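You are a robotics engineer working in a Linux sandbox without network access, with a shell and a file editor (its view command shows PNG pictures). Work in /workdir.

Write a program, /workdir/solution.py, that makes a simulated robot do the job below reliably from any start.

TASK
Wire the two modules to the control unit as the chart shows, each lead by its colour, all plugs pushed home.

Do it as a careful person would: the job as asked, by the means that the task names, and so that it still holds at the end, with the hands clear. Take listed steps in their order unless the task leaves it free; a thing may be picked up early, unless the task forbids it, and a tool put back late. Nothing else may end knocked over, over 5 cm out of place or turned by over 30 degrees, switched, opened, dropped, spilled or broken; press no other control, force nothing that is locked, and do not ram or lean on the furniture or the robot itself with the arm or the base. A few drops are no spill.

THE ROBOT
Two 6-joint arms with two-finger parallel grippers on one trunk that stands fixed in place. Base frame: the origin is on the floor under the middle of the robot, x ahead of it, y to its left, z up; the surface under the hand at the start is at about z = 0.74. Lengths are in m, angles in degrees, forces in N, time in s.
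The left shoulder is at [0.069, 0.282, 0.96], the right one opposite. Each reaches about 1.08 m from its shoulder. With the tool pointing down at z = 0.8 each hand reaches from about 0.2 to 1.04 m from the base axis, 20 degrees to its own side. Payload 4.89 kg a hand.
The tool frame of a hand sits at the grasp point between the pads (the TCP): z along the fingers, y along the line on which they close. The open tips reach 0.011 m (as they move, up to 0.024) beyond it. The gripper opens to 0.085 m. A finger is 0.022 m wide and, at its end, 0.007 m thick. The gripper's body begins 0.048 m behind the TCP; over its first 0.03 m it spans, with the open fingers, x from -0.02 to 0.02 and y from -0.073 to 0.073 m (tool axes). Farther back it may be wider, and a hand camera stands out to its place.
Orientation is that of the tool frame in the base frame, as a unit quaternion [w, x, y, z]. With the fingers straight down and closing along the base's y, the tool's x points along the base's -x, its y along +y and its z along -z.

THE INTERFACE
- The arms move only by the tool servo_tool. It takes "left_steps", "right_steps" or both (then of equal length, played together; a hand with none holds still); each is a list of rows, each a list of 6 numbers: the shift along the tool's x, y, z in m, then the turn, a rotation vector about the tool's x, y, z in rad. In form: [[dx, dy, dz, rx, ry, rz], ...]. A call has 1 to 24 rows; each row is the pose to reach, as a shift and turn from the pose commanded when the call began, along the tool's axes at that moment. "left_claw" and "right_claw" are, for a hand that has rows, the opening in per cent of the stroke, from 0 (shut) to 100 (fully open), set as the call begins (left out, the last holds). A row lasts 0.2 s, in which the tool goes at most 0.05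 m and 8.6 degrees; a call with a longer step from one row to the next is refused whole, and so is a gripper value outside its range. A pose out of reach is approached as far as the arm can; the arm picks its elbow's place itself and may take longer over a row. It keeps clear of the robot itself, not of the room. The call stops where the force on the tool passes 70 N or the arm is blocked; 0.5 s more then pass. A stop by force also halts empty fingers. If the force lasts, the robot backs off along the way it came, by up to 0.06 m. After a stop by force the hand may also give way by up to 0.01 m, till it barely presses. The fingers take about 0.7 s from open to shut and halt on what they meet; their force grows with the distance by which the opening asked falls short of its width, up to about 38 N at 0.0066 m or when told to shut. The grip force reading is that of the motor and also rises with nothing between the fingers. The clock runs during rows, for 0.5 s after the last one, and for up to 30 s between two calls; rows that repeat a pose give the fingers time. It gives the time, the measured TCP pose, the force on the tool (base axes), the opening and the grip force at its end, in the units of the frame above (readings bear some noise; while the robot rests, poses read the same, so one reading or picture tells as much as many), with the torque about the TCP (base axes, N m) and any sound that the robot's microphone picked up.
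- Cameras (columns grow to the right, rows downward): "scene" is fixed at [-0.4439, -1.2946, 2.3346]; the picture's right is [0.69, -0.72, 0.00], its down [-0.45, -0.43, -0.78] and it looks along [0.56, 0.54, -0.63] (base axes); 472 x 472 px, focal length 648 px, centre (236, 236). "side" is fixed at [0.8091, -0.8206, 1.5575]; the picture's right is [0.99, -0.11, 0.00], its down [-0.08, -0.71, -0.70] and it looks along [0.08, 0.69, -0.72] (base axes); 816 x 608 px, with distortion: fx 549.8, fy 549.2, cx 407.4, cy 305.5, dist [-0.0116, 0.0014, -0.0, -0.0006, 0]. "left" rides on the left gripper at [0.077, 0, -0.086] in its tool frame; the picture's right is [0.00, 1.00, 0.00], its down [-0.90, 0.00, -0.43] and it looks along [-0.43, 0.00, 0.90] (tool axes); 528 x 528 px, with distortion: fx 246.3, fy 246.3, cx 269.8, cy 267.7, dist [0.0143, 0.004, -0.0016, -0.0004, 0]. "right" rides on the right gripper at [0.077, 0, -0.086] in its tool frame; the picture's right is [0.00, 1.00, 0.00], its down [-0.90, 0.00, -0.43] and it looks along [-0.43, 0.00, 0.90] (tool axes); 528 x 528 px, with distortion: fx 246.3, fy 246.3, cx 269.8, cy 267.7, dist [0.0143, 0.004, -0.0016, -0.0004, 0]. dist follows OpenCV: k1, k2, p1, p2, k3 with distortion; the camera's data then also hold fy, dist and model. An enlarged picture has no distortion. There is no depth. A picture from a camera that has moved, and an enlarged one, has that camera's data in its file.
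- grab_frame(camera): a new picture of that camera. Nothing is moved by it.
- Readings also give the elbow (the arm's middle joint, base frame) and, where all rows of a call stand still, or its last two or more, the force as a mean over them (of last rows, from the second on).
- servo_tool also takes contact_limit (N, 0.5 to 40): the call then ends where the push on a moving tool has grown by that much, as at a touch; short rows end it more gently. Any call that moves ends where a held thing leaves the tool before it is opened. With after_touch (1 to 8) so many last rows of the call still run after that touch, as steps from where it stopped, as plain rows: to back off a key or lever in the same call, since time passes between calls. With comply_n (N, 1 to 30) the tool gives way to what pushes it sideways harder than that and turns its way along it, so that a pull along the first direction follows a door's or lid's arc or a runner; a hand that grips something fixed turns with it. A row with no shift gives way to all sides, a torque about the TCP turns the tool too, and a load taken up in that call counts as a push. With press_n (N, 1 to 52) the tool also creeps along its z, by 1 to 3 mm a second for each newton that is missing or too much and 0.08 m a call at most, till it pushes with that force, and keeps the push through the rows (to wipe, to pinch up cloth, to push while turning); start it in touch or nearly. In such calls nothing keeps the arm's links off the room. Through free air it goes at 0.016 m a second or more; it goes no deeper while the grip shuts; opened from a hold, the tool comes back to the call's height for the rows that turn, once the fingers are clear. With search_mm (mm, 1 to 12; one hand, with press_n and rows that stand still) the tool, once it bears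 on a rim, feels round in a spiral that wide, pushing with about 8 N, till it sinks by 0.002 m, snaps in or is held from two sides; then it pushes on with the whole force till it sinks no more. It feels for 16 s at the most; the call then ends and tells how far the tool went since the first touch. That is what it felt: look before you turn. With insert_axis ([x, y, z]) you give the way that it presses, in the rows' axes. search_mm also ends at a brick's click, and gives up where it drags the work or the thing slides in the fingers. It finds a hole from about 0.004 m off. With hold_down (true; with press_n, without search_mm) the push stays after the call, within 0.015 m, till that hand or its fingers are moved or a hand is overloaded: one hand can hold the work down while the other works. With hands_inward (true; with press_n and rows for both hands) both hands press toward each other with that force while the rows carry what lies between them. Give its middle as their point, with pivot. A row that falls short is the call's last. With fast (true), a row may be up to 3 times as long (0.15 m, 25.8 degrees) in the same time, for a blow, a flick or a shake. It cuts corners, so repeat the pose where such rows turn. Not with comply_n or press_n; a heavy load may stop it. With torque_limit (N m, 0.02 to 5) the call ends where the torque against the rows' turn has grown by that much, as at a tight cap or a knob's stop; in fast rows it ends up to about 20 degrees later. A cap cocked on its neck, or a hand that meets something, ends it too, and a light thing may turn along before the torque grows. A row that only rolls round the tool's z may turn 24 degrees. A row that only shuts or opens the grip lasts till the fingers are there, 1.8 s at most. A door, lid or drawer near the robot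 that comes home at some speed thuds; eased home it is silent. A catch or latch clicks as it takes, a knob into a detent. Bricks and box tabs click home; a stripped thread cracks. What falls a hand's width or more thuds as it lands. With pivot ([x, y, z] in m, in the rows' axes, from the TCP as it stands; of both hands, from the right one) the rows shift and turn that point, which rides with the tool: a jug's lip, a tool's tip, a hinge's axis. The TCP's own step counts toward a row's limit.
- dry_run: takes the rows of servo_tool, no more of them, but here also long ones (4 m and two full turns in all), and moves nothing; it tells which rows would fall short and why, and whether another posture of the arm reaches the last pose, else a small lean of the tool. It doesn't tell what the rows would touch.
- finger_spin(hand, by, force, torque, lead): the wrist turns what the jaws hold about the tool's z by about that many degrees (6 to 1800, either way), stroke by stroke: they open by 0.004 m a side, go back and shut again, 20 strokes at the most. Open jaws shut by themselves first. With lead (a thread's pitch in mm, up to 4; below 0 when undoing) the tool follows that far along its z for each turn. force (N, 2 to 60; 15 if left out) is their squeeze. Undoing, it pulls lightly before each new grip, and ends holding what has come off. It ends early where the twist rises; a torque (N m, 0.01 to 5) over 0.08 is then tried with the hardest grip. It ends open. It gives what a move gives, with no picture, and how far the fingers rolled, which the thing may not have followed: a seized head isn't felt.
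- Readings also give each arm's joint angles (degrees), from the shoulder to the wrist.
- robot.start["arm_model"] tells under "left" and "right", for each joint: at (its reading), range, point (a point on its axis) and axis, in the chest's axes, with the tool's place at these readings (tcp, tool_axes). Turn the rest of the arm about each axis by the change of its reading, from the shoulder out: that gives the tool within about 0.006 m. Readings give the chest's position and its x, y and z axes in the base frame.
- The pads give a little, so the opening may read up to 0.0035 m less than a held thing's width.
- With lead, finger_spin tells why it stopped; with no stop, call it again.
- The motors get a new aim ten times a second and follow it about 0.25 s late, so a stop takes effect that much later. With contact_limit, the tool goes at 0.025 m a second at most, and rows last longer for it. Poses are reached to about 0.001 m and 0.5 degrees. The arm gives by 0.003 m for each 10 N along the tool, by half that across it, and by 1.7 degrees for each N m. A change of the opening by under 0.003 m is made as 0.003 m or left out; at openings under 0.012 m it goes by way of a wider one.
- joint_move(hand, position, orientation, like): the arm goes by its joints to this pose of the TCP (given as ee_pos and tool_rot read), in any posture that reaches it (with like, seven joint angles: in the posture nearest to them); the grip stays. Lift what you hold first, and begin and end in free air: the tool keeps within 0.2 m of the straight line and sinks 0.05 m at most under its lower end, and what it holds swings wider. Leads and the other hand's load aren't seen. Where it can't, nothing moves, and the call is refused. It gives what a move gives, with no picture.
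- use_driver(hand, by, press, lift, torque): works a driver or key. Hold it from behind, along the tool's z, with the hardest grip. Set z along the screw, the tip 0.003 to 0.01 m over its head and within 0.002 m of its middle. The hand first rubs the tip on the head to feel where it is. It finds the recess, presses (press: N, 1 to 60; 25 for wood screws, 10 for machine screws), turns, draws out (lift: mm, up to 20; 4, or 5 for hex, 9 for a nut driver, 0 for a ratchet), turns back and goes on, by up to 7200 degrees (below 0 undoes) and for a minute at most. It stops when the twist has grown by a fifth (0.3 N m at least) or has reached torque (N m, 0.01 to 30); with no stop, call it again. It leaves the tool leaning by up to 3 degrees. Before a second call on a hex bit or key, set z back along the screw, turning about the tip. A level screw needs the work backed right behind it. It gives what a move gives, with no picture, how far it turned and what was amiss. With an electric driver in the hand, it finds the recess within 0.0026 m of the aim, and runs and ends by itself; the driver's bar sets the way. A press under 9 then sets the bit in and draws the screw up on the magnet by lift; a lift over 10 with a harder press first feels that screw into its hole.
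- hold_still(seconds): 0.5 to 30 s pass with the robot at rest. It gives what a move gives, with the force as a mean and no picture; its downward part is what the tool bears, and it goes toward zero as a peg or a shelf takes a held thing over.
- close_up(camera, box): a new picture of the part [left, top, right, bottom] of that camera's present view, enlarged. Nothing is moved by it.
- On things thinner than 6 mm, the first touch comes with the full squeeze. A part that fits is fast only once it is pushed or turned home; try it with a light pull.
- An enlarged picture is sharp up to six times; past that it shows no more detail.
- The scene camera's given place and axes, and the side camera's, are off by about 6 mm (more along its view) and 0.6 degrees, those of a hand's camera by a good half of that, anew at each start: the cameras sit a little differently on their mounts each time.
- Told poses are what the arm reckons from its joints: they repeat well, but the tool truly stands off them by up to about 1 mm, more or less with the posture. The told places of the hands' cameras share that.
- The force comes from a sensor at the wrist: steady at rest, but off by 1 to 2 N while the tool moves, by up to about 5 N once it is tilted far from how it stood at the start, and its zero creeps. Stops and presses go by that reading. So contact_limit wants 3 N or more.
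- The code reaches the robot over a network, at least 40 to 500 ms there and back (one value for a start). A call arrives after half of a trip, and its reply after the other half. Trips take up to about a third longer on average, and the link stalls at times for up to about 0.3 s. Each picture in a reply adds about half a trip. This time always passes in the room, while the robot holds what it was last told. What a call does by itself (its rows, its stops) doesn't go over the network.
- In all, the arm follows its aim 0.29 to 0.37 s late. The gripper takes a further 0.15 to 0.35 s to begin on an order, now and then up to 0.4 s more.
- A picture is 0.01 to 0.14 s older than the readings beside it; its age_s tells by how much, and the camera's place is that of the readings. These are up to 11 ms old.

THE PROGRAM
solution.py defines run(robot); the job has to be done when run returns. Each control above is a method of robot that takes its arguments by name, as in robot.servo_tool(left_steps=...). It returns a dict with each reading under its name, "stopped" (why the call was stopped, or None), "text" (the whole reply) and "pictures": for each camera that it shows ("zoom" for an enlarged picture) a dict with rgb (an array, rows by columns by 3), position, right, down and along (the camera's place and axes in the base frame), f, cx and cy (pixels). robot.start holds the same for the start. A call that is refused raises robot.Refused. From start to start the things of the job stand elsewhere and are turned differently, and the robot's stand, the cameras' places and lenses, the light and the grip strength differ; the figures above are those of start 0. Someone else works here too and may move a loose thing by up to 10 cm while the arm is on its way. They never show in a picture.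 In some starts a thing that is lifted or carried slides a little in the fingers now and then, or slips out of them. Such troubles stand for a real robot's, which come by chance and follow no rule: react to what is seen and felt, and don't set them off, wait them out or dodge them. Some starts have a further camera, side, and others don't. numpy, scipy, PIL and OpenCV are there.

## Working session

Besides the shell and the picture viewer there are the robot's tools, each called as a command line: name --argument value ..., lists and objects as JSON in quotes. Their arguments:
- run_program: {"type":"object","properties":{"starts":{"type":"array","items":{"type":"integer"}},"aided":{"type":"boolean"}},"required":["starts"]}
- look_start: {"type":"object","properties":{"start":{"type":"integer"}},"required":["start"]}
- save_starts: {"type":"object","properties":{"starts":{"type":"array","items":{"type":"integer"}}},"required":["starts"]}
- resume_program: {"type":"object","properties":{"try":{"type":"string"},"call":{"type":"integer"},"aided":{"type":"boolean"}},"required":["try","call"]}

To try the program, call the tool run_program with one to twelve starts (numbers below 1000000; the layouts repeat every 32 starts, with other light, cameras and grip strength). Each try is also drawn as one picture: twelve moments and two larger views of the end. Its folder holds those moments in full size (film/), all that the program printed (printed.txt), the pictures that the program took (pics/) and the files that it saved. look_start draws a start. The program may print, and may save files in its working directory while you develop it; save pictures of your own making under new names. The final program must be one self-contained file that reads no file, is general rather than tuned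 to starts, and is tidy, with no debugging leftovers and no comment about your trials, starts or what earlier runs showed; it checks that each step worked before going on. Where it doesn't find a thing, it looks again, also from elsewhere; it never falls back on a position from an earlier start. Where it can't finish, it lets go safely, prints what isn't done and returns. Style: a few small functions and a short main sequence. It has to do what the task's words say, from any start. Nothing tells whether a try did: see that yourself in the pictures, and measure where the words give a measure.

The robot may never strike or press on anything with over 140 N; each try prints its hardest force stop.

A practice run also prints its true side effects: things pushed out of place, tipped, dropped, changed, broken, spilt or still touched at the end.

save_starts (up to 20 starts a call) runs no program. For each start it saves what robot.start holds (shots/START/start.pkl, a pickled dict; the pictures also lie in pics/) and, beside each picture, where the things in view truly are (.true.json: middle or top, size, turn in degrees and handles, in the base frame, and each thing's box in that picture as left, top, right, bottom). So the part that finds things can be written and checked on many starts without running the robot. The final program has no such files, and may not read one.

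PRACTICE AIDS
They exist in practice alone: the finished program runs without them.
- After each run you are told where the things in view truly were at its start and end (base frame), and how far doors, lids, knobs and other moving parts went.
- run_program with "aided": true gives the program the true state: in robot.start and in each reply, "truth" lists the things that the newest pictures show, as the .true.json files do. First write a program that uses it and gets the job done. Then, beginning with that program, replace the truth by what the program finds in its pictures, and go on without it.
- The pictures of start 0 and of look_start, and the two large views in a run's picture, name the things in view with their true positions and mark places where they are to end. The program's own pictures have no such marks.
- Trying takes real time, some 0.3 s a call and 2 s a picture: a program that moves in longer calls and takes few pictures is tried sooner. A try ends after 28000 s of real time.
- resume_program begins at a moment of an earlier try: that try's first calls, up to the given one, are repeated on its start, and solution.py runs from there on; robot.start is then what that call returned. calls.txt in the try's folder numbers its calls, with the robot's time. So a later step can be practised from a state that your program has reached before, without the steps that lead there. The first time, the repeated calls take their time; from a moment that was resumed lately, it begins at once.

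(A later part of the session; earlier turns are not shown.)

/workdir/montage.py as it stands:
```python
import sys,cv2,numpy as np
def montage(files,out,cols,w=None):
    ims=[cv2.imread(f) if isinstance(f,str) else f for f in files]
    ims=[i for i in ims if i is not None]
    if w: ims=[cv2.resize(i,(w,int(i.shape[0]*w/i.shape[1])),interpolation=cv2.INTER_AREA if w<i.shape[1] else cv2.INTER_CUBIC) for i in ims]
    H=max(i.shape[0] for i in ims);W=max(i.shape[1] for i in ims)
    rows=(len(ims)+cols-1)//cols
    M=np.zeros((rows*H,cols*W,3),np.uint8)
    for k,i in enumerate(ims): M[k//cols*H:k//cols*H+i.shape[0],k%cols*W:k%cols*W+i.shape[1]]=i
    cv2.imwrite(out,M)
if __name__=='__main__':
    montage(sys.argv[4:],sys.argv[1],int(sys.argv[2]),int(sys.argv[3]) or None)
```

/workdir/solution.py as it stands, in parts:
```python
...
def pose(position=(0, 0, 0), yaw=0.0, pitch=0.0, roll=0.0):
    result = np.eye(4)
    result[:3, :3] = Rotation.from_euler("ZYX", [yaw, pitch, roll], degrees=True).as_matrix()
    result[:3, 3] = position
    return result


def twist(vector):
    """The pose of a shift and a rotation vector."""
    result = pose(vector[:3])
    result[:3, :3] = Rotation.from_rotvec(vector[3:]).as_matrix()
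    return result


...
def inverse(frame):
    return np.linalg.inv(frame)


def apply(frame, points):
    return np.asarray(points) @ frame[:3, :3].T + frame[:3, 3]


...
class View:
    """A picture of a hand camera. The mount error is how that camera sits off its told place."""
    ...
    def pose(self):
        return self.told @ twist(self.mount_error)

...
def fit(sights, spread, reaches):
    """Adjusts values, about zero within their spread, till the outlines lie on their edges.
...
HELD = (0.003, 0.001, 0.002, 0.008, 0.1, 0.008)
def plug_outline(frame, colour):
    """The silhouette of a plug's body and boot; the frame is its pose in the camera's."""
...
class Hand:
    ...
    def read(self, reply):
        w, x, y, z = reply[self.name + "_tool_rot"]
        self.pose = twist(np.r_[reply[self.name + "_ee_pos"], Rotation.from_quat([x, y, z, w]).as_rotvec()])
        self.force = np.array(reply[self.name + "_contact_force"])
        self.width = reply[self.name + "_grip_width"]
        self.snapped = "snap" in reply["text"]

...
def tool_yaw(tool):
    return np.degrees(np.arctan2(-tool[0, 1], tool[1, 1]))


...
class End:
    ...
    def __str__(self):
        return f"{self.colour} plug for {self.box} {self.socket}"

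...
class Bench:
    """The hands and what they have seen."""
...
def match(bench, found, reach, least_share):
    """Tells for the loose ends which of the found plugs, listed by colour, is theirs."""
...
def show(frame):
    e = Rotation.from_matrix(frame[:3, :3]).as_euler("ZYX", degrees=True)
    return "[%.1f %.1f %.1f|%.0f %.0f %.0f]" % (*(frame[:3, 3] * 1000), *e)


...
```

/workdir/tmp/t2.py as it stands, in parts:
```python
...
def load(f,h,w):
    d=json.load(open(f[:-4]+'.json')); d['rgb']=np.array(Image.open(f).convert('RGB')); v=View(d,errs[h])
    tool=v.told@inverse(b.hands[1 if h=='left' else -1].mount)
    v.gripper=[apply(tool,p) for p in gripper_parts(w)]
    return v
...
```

View /workdir/tmp/m.png

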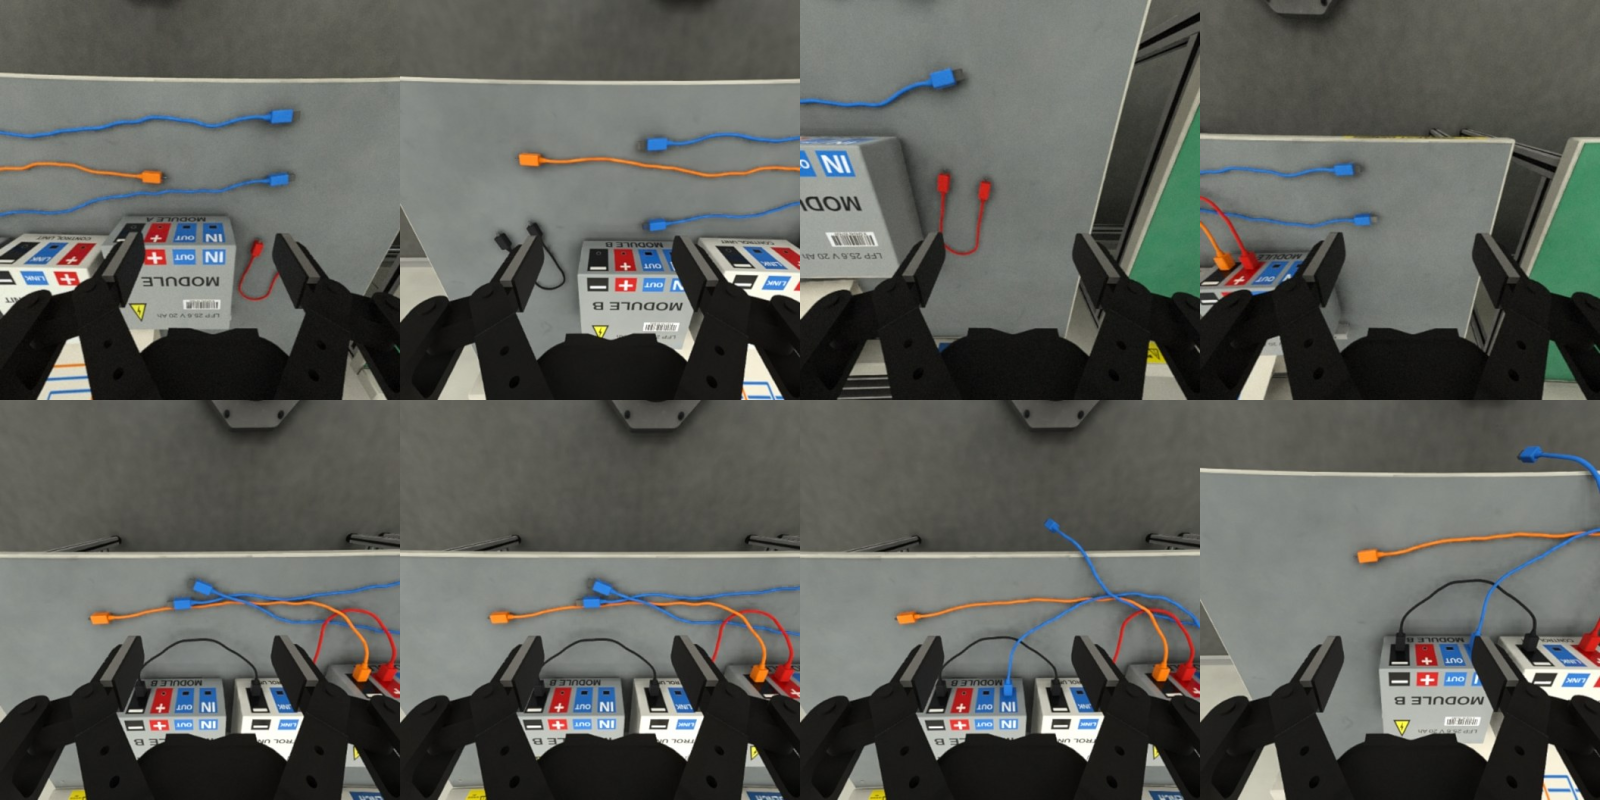

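View /workdir/tmp/m2.png

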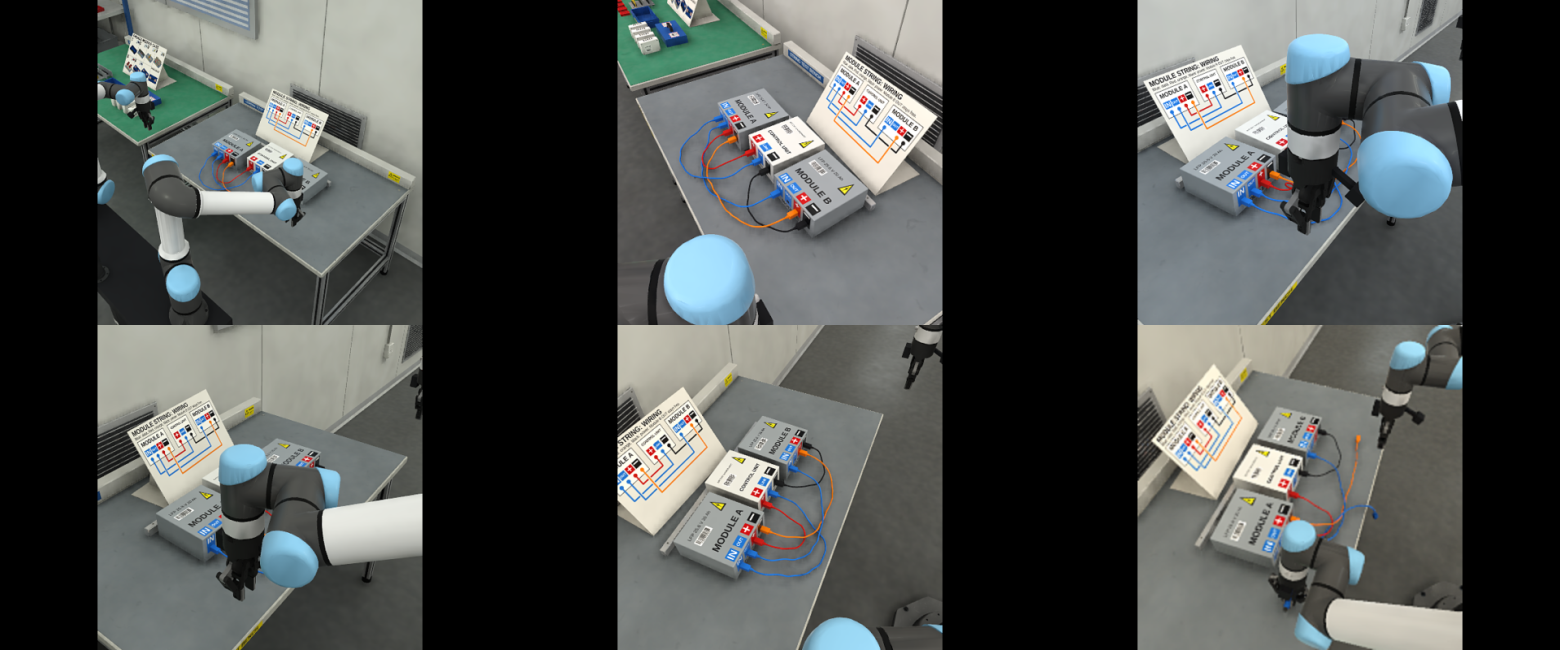

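```bash
cd /workdir; ls runs/010_start5/pics | head -30; ls runs/010_start5/pics | wc -l; ls runs/010_start5/calls | wc -l; cat runs/010_start5/pics/$(ls runs/010_start5/pics | grep zoom.json | sed -n 20p); cat tmp/t2.py; head -5 runs/010_start5/calls.txt | cut -c1-200; grep calibrated runs/010_start*/log.txt | cut -c1-420
```

```text
000_left.json
000_left.png
000_right.json
000_right.png
000_scene.json
000_scene.png
000_side.json
000_side.png
003_left.json
003_left.png
006_zoom.json
006_zoom.png
009_zoom.json
009_zoom.png
011_zoom.json
011_zoom.png
014_zoom.json
014_zoom.png
018_right.json
018_right.png
020_zoom.json
020_zoom.png
023_zoom.json
023_zoom.png
025_zoom.json
025_zoom.png
028_zoom.json
028_zoom.png
032_left.json
032_left.png
184
88
{"position": [0.6998, 0.0958, 0.9197], "right": [-0.638, 0.7701, 0.0013], "down": [0.5847, 0.4833, 0.6516], "along": [0.5012, 0.4165, -0.7585], "f": 673.8, "cx": 267.4, "cy": 377.1, "age_s": 0.035}import sys,pickle,json,time,glob;sys.path.insert(0,'/workdir')
from solution import *
from PIL import Image
st=pickle.load(open('shots/0/start.pkl','rb'))
class R: start=st
b=Bench(R); b.boxes={'unit':pose((.8704,.0002,BENCH)),'A':pose((.8246,.2193,BENCH),2),'B':pose((.8701,-.2172,BENCH))}; b.edge=.598
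errs={'left':np.array([8.8,0.6,0.4,1.7,-6.4,-3.3])/1000,'right':np.array([-1.8,4,-1.3,-.8,-1.4,-10.4])/1000}
def load(f,h,w):
    d=json.load(open(f[:-4]+'.json')); d['rgb']=np.array(Image.open(f).convert('RGB')); v=View(d,errs[h])
    tool=v.told@inverse(b.hands[1 if h=='left' else -1].mount)
    v.gripper=[apply(tool,p) for p in gripper_parts(w)]
    return v
ims=[]
for n,h,w in (('034_left','left',STROKE),('173_left','left',STROKE),('346_left','left',STROKE),('573_right','right',STROKE),('466_zoom','left',.031),('562_zoom','right',.031)):
    v=load(f'runs/008_start0/pics/{n}.png',h,w); t=time.time()
    print(n,{c:[(show(p),round(float(s),2)) for p,s in plugs_in(b,v,c,v.point_at((264,230),BENCH),.32 if w>.05 else .06)] for c in NOSE},round(time.time()-t,1))
    im=v.rgb[...,::-1].copy(); im[v.clear_of([])==0]+=[0,70,0]; ims.append(np.clip(im,0,255).astype(np.uint8))
from montage import montage
montage(ims,'tmp/m.png',3,400)
v=load('runs/008_start0/pics/573_right.png','right',STROKE)
mask=painted(v.rgb,'blue').astype(np.float32)
sc,g=plug_guess(v,mask,'blue',np.array([.758,-.283,.748])); print(sc,show(g)); print(fit_plug([v],'blue',g,LYING)[1])
1 2.4 s servo_tool
2 4.9 s servo_tool
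3 5.1 s grab_frame
4 8.8 s servo_tool
5 8.9 s close_up
runs/010_start0/log.txt:#22 calibrated [0.99 0.99 1.   0.38 0.99 0.99 1.   1.  ] {unit: [870.6 0.3 740.0|1 0 0], A: [824.5 219.8 740.0|2 0 0], B: [870.3 -217.2 740.0|1 0 0]} [array([ 8.3,  0.6,  0.6,  1.7, -3.1, -6.1]), array([ -3. ,   4. ,  -1.2,  -0.4,   4.1, -15.7])]
runs/010_start1/log.txt:#22 calibrated [0.99 0.98 1.   1.   1.   1.   1.   1.  ] {unit: [870.4 49.8 740.0|-0 0 0], A: [849.9 258.6 740.0|-2 0 0], B: [852.6 -162.0 740.0|0 0 0]} [array([ 1.1,  1.1, -9.6,  0.4, -3.5, -4.3]), array([ 2.6, -1.5, -7.1,  0.3,  0.2, -1.2])]
runs/010_start2/log.txt:#22 calibrated [1.   0.9  0.99 1.   1.   0.45 1.   1.  ] {unit: [869.7 100.1 740.0|0 0 0], A: [857.8 313.7 740.0|4 0 0], B: [826.1 -118.2 740.0|5 0 0]} [array([  5.6,   4.5,  -5.8,   0.3, -14.5,  -1.4]), array([-1.8, -0.8, -5.7, -0.2, -2.8,  0.6])]
runs/010_start3/log.txt:#22 calibrated [0.83 1.   1.   0.9  1.   0.99 1.   0.85] {unit: [860.8 -7.2 740.0|1 0 0], A: [849.2 212.3 740.0|-1 0 0], B: [823.7 -221.6 740.0|3 0 0]} [array([  1.1,   1.2,  -1.3,  -3.3,  12.4, -10.7]), array([ 3.6, -4.6,  0.6,  1.8, -3.4, -3.2])]
runs/010_start4/log.txt:#22 calibrated [1.   0.99 0.94 0.94 1.   0.98 1.   0.89] {unit: [862.6 -54.0 740.0|-2 0 0], A: [819.3 160.4 740.0|0 0 0], B: [869.7 -267.9 740.0|-0 0 0]} [array([-2.1,  0.9, -5.1, -2.7, -5.4, -2.6]), array([-1.6, -0.3, -5.1,  2.5, -1.6,  2.9])]
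runs/010_start5/log.txt:#22 calibrated [1.   0.98 0.99 1.   1.   0.99 1.   0.96] {unit: [870.2 0.2 740.0|-0 0 0], A: [833.2 212.4 740.0|-1 0 0], B: [848.6 -202.3 740.0|-2 0 0]} [array([  4. ,   2.2,  -4.3,   3.8, -13.4,  -4.1]), array([ 0.1,  2. , -1.4, -2. ,  1.6,  0. ])]
```

```bash
cd /workdir; cat > tmp/holds.py <<'E'
import sys,pickle,json,time,glob,re;sys.path.insert(0,'/workdir')
from solution import *
from PIL import Image
st=pickle.load(open('shots/0/start.pkl','rb'))
class R: start=st
b=Bench(R)
data=[]
for run in sorted(glob.glob('runs/010_start*')):
    log=open(run+'/log.txt').read()
    errs=[np.array(eval(x))/1000 for x in re.findall(r'array\((\[[^\]]*\])\)',log)[:2]]
    calls=sorted(glob.glob(run+'/calls/*.jpg')); pics=[p for p in sorted(glob.glob(run+'/pics/*.png')) if '/000_' not in p]
    assert len(calls)==len(pics),(len(calls),len(pics))
    m={int(c[-7:-4]):p for c,p in zip(calls,pics)}
    first=False;hands={}
    for l in log.split('\n'):
        if x:=re.search(r'== connect (\w+) plug for (\w+) (\S+)',l): colour=x[1]; first=True; name=x[0][11:]
        if x:=re.match(r'#(\d+)\s+hold (\[.*\]) (\S+)',l):
            if first:
                f=m[int(x[1])]; d=json.load(open(f[:-4]+'.json')); d['rgb']=np.array(Image.open(f).convert('RGB'))
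                side=1 if (' A ' in name or 'red' in name) else -1
                v=View(d,errs[0 if side==1 else 1]); tool=v.told@inverse(b.hands[side].mount)
                depth=0.024*d['f']/264
                c=apply(v.pose,np.array([(264-d['cx'])/d['f'],(264-d['cy'])/d['f'],1])*depth)
                data.append((run[-1],int(x[1]),name,colour,v,tool,pose(c,tool_yaw(tool)),x[2]))
            first=False
pickle.dump(data,open('tmp/holds.pkl','wb')); print(len(data))
E
python3 tmp/holds.py
cat > tmp/h2.py <<'E'
import sys,pickle;sys.path.insert(0,'/workdir')
from solution import *
data=pickle.load(open('tmp/holds.pkl','rb'))
def fit2(view,colour,guess,tool,spread,reaches=(0.003,0.0015,0.0008,0.0005)):
    seen=inverse(view.pose)@guess
    def outline(frame):
        o=plug_outline(frame,colour); keep=~((np.abs(o[1][:,0])>.9)&(np.abs(o[0][:,0])<0.0145))
        return tuple(c[keep] for c in o)
    values,shares=fit([(view,lambda v:seen@twist(v),outline)],np.array(spread),reaches)
    return guess@twist(values),shares
for s,n,name,colour,v,tool,exp,old in data:
    a,sa=fit2(v,colour,exp,tool,HELD); c,sc=fit2(v,colour,exp,tool,(0.003,0.001,0.002,0.008,0.005,0.008))
    print(s,n,name.replace(' plug for','').ljust(15),old.ljust(26),show(inverse(exp)@a).ljust(26),round(sa[0],2),show(inverse(exp)@c).ljust(26),round(sc[0],2))
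E
python3 tmp/h2.py
```

```text
63
0 81 red unit +      [2.2 0.9 -0.1|-1 -2 0]     [1.8 0.6 0.5|-1 -1 0]      0.55 [1.3 0.6 0.9|-1 -0 0]      0.55
0 103 red A +         [-2.9 0.9 3.3|-1 -19 0]    [-0.0 0.7 -1.0|-0 1 0]     0.5 [0.7 0.6 -1.6|-0 0 0]      0.48
0 143 black unit -    [2.0 0.5 -2.0|1 -4 -0]     [-0.2 0.5 0.8|1 0 -0]      0.69 [-0.0 0.5 0.6|1 0 -0]      0.69
0 198 black B -       [1.5 0.3 0.9|0 4 0]        [-0.4 0.4 3.1|0 7 -0]      0.53 [1.1 0.5 0.8|-0 0 0]       0.39
0 221 orange A -      [0.9 1.4 0.1|0 -2 -0]      [1.1 1.2 -0.0|-0 -3 -0]    0.69 [-0.4 1.4 1.3|0 -0 -0]     0.6
0 273 blue B IN       [0.2 -0.5 0.7|0 0 -0]      [0.3 -0.2 1.5|0 1 -0]      0.67 [0.7 -0.2 1.2|0 0 -0]      0.67
0 287 blue A OUT      [0.7 1.1 -0.3|-0 -6 -0]    [0.6 1.1 -0.3|-0 -6 -0]    0.67 [-3.1 1.9 2.9|0 -0 0]      0.57
0 324 blue unit LINK  [0.0 -0.2 0.8|1 -2 -0]     [0.3 -0.2 1.0|0 -2 -0]     0.69 [-0.4 -0.2 1.6|0 -0 -0]    0.67
0 338 blue A IN       [0.4 1.2 0.6|-0 -1 0]      [0.7 1.3 0.5|-0 -2 -0]     0.62 [-0.3 1.4 1.3|-0 -0 -0]    0.67
0 361 orange B +      [0.5 0.6 1.0|1 -1 -0]      [0.9 0.4 1.1|0 -0 -0]      0.78 [0.9 0.4 1.1|0 0 -0]       0.81
1 78 red unit +      [0.7 0.6 0.4|-0 -3 -0]     [3.1 0.5 -1.5|-0 -2 -0]    0.67 [2.3 0.5 -0.8|0 -0 -0]     0.67
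1 133 red A +         [1.7 -0.2 -4.3|0 4 0]      [2.7 0.0 -3.3|-0 -3 0]     0.31 [2.9 0.0 -3.8|-0 -0 -0]    0.33
1 170 black unit -    [3.0 0.1 -2.5|0 -4 -0]     [1.5 0.3 -0.9|0 1 -0]      0.69 [1.8 0.3 -1.1|0 0 -0]      0.69
1 199 black B -       [2.5 0.2 -1.7|-0 -6 0]     [2.1 0.4 -1.2|-0 -2 0]     0.58 [1.0 0.5 -0.3|-0 -0 -0]    0.5
1 230 orange A -      [3.3 0.7 -0.9|0 -4 -0]     [5.6 0.9 -2.2|0 -1 -0]     0.75 [4.9 0.8 -1.6|0 -0 -0]     0.75
1 275 blue B IN       [1.6 1.4 0.8|0 1 0]        [4.0 1.2 -0.9|-0 2 -0]     0.81 [4.8 1.1 -1.6|-0 0 -0]     0.81
1 289 blue A OUT      [0.8 0.6 1.3|0 -0 -0]      [2.5 0.7 -0.5|0 0 -0]      0.72 [2.6 0.7 -0.6|0 0 -0]      0.72
1 319 blue unit LINK  [3.5 -0.0 -1.0|-0 -2 0]    [5.7 0.0 -2.6|-0 2 0]      0.69 [7.3 0.1 -4.0|0 0 0]       0.67
1 374 blue unit LINK  [2.6 0.6 0.0|-0 1 -0]      [2.1 0.7 0.9|0 3 -0]       0.72 [4.9 0.5 -1.4|-0 0 -0]     0.72
1 388 blue A IN       [1.6 0.7 0.6|0 -1 -0]      [4.9 0.5 -2.2|0 -0 -0]     0.78 [4.7 0.5 -2.0|0 -0 -0]     0.72
1 409 orange B +      [1.8 -0.2 -0.0|-0 -1 0]    [2.3 -0.2 0.2|-0 0 -0]     0.78 [2.4 -0.2 0.1|-0 0 -0]     0.78
2 80 red unit +      [3.5 1.3 -2.4|-0 -4 -0]    [0.3 1.3 0.7|-0 3 -0]      0.78 [2.1 1.3 -0.9|0 0 0]       0.67
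2 134 red A +         [0.7 0.4 0.4|0 -3 -0]      [4.5 0.2 -3.2|0 -2 -0]     0.69 [3.5 0.3 -2.3|0 -0 -0]     0.61
2 171 black unit -    [2.7 -0.3 -1.4|0 -4 -0]    [0.7 -0.4 0.5|0 1 -0]      0.67 [1.1 -0.3 0.1|-0 0 -0]     0.67
2 214 black B -       [1.0 0.0 -0.2|0 -0 0]      [3.8 -0.1 -2.1|-0 2 -0]    0.72 [4.0 -0.1 -2.6|-0 0 -0]    0.56
2 238 orange A -      [1.3 0.9 -0.3|0 -2 -0]     [1.1 1.1 0.2|0 -0 -0]      0.78 [1.1 1.1 0.2|0 0 -0]       0.72
2 274 blue B IN       [0.3 -0.2 0.9|-0 -0 0]     [0.7 -0.1 1.3|-0 1 -0]     0.69 [1.1 -0.1 1.0|-0 0 -0]     0.72
2 287 blue A OUT      [0.7 1.2 0.0|0 -1 -0]      [1.3 1.5 -0.2|0 -0 -0]     0.78 [1.1 1.5 -0.0|0 -0 -0]     0.81
2 318 blue unit LINK  [-0.1 -0.1 1.7|-1 1 -0]    [3.9 -0.2 -1.6|-0 1 0]     0.81 [4.2 -0.2 -1.9|-0 0 0]     0.83
2 332 blue A IN       [0.3 1.3 0.3|0 -0 -0]      [0.7 1.5 0.2|0 0 -0]       0.75 [0.8 1.5 -0.0|0 0 -0]      0.75
2 353 orange B +      [4.0 -0.2 -1.7|-0 -5 0]    [1.2 -0.1 1.1|-0 0 -0]     0.69 [1.4 -0.1 1.0|-0 0 -0]     0.69
3 80 red unit +      [0.6 0.3 0.2|0 0 0]        [0.9 0.3 0.5|0 -0 0]       0.78 [0.8 0.3 0.6|0 0 0]        0.81
3 101 red A +         [0.3 -0.2 -0.1|0 -0 0]     [-0.3 -0.2 0.7|0 1 0]      0.67 [0.4 -0.2 0.0|0 0 0]       0.69
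3 135 black unit -    [-5.8 0.8 4.9|-1 6 -1]     [0.4 -0.1 0.9|0 0 -0]      0.69 [0.4 -0.1 0.9|0 0 -0]      0.69
3 175 black unit -    [2.2 1.1 0.0|0 2 0]        [2.0 1.2 0.7|-0 3 0]       0.67 [4.1 1.2 -0.9|-0 0 0]      0.64
3 198 black B -       [2.5 -0.2 -0.2|-0 1 -0]    [0.7 0.2 1.4|0 3 -0]       0.42 [0.5 0.2 1.9|0 0 -0]       0.36
3 221 orange A -      [3.3 -0.1 -0.5|1 -2 -0]    [0.7 -0.1 1.3|1 2 0]       0.67 [2.4 -0.4 -0.2|0 0 -0]     0.67
3 259 blue B IN       [2.2 0.1 -0.0|-0 -1 0]     [1.0 0.1 1.2|-0 1 0]       0.75 [1.4 0.1 0.9|-0 0 0]       0.75
3 274 blue A OUT      [0.7 0.1 0.9|0 0 -0]       [0.5 -0.2 1.3|0 0 -0]      0.75 [0.7 -0.2 1.2|0 0 -0]      0.78
3 318 blue unit LINK  [2.8 0.9 -0.6|-1 -1 -0]    [2.8 1.0 0.1|-0 -0 -0]     0.72 [2.5 1.0 0.3|-0 -0 0]      0.75
3 354 blue A IN       [1.4 0.3 0.5|0 -1 -0]      [0.4 0.3 1.4|0 0 -0]       0.67 [0.6 0.3 1.1|0 0 -0]       0.67
3 375 orange B +      [1.9 0.1 0.1|-0 -1 -0]     [0.5 0.3 1.4|-0 1 -0]      0.78 [0.9 0.3 1.1|-0 0 -0]      0.78
4 80 red unit +      [2.5 0.4 -0.6|-0 -2 0]     [1.1 -0.0 0.7|-0 1 -0]     0.69 [1.5 -0.0 0.3|-0 0 -0]     0.69
4 102 red A +         [3.7 0.6 -0.6|-0 -2 0]     [3.7 0.8 -0.7|-0 -2 0]     0.78 [2.2 0.8 0.5|-0 -0 -0]     0.69
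4 144 black unit -    [-5.2 -0.4 5.0|1 6 0]      [0.3 0.4 0.3|0 1 0]        0.69 [0.6 0.3 0.0|0 0 0]        0.72
4 192 black B -       [3.4 0.5 -1.6|-0 -3 0]     [0.9 0.4 0.2|-0 1 0]       0.69 [2.0 0.6 -0.7|-0 0 0]      0.67
4 221 orange A -      [-0.0 0.7 1.2|-0 -0 -0]    [2.9 1.0 -1.0|-0 1 0]      0.89 [3.2 1.0 -1.3|-0 0 0]      0.89
4 255 blue B IN       [0.2 0.9 1.3|-0 0 -0]      [5.3 0.8 -3.3|-0 1 0]      0.81 [5.7 0.8 -3.6|-0 0 -0]     0.83
4 269 blue A OUT      [1.2 0.4 0.3|-0 -1 0]      [0.3 0.1 1.0|-0 1 -0]      0.69 [0.6 0.1 0.8|-0 0 -0]      0.69
4 469 blue A IN       [1.2 -0.0 0.4|0 -1 -0]     [0.7 -0.0 0.8|-0 0 0]      0.72 [0.8 -0.0 0.8|-0 0 0]      0.72
4 489 orange B +      [4.1 0.9 -2.6|-0 -5 0]     [-0.6 0.8 1.5|-0 1 -0]     0.72 [-0.2 0.9 1.1|-0 0 -0]     0.72
4 553 orange B +      [4.1 -0.8 -1.0|-0 -3 0]    [3.3 -0.5 -0.6|-0 1 0]     0.72 [3.7 -0.5 -0.9|-0 0 0]     0.72
4 616 orange B +      [3.4 0.3 1.0|-0 -1 0]      [4.8 0.4 -0.8|-0 1 0]      0.81 [5.1 0.4 -1.1|-0 0 0]      0.89
5 81 red unit +      [1.6 0.3 -1.2|-0 -1 0]     [0.4 0.7 0.8|-0 1 0]       0.72 [0.8 0.7 0.4|-0 0 0]       0.72
5 104 red A +         [1.0 0.3 0.8|-0 1 1]       [1.0 0.1 1.0|-0 0 0]       0.81 [1.1 0.1 1.0|-0 0 0]       0.81
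5 139 black unit -    [1.4 0.9 -1.7|1 -3 -0]     [-0.5 0.9 0.4|0 0 0]       0.67 [-0.4 0.9 0.2|0 0 0]       0.67
5 160 black B -       [2.7 0.3 -1.4|0 -4 0]      [0.8 0.2 0.2|-0 -0 0]      0.42 [0.6 0.2 0.3|-0 -0 0]      0.42
5 187 orange A -      [3.3 -0.7 -1.4|0 -2 -0]    [2.8 -0.4 -0.6|0 3 0]      0.69 [4.5 -0.7 -2.1|0 0 0]      0.67
5 229 blue B IN       [0.4 -0.1 0.8|-0 0 0]      [0.5 -0.1 1.3|-0 0 -0]     0.75 [0.7 -0.1 1.2|-0 0 -0]     0.78
5 243 blue A OUT      [0.9 0.1 0.2|-0 -1 0]      [0.2 0.3 1.2|0 0 -0]       0.75 [0.3 0.3 1.2|0 0 -0]       0.78
5 275 blue unit LINK  [0.9 0.4 0.7|-0 -3 -0]     [0.9 0.4 0.8|-0 -3 -0]     0.72 [-0.8 0.6 2.3|0 -0 -0]     0.64
5 290 blue A IN       [1.7 0.9 0.1|-0 -1 0]      [1.5 1.3 0.4|0 -1 -0]      0.86 [1.0 1.3 0.9|0 -0 0]       0.83
5 311 orange B +      [1.4 0.4 0.6|-0 -1 0]      [1.1 0.3 0.7|-0 -0 0]      0.89 [0.9 0.3 0.8|-0 -0 0]      0.89
```

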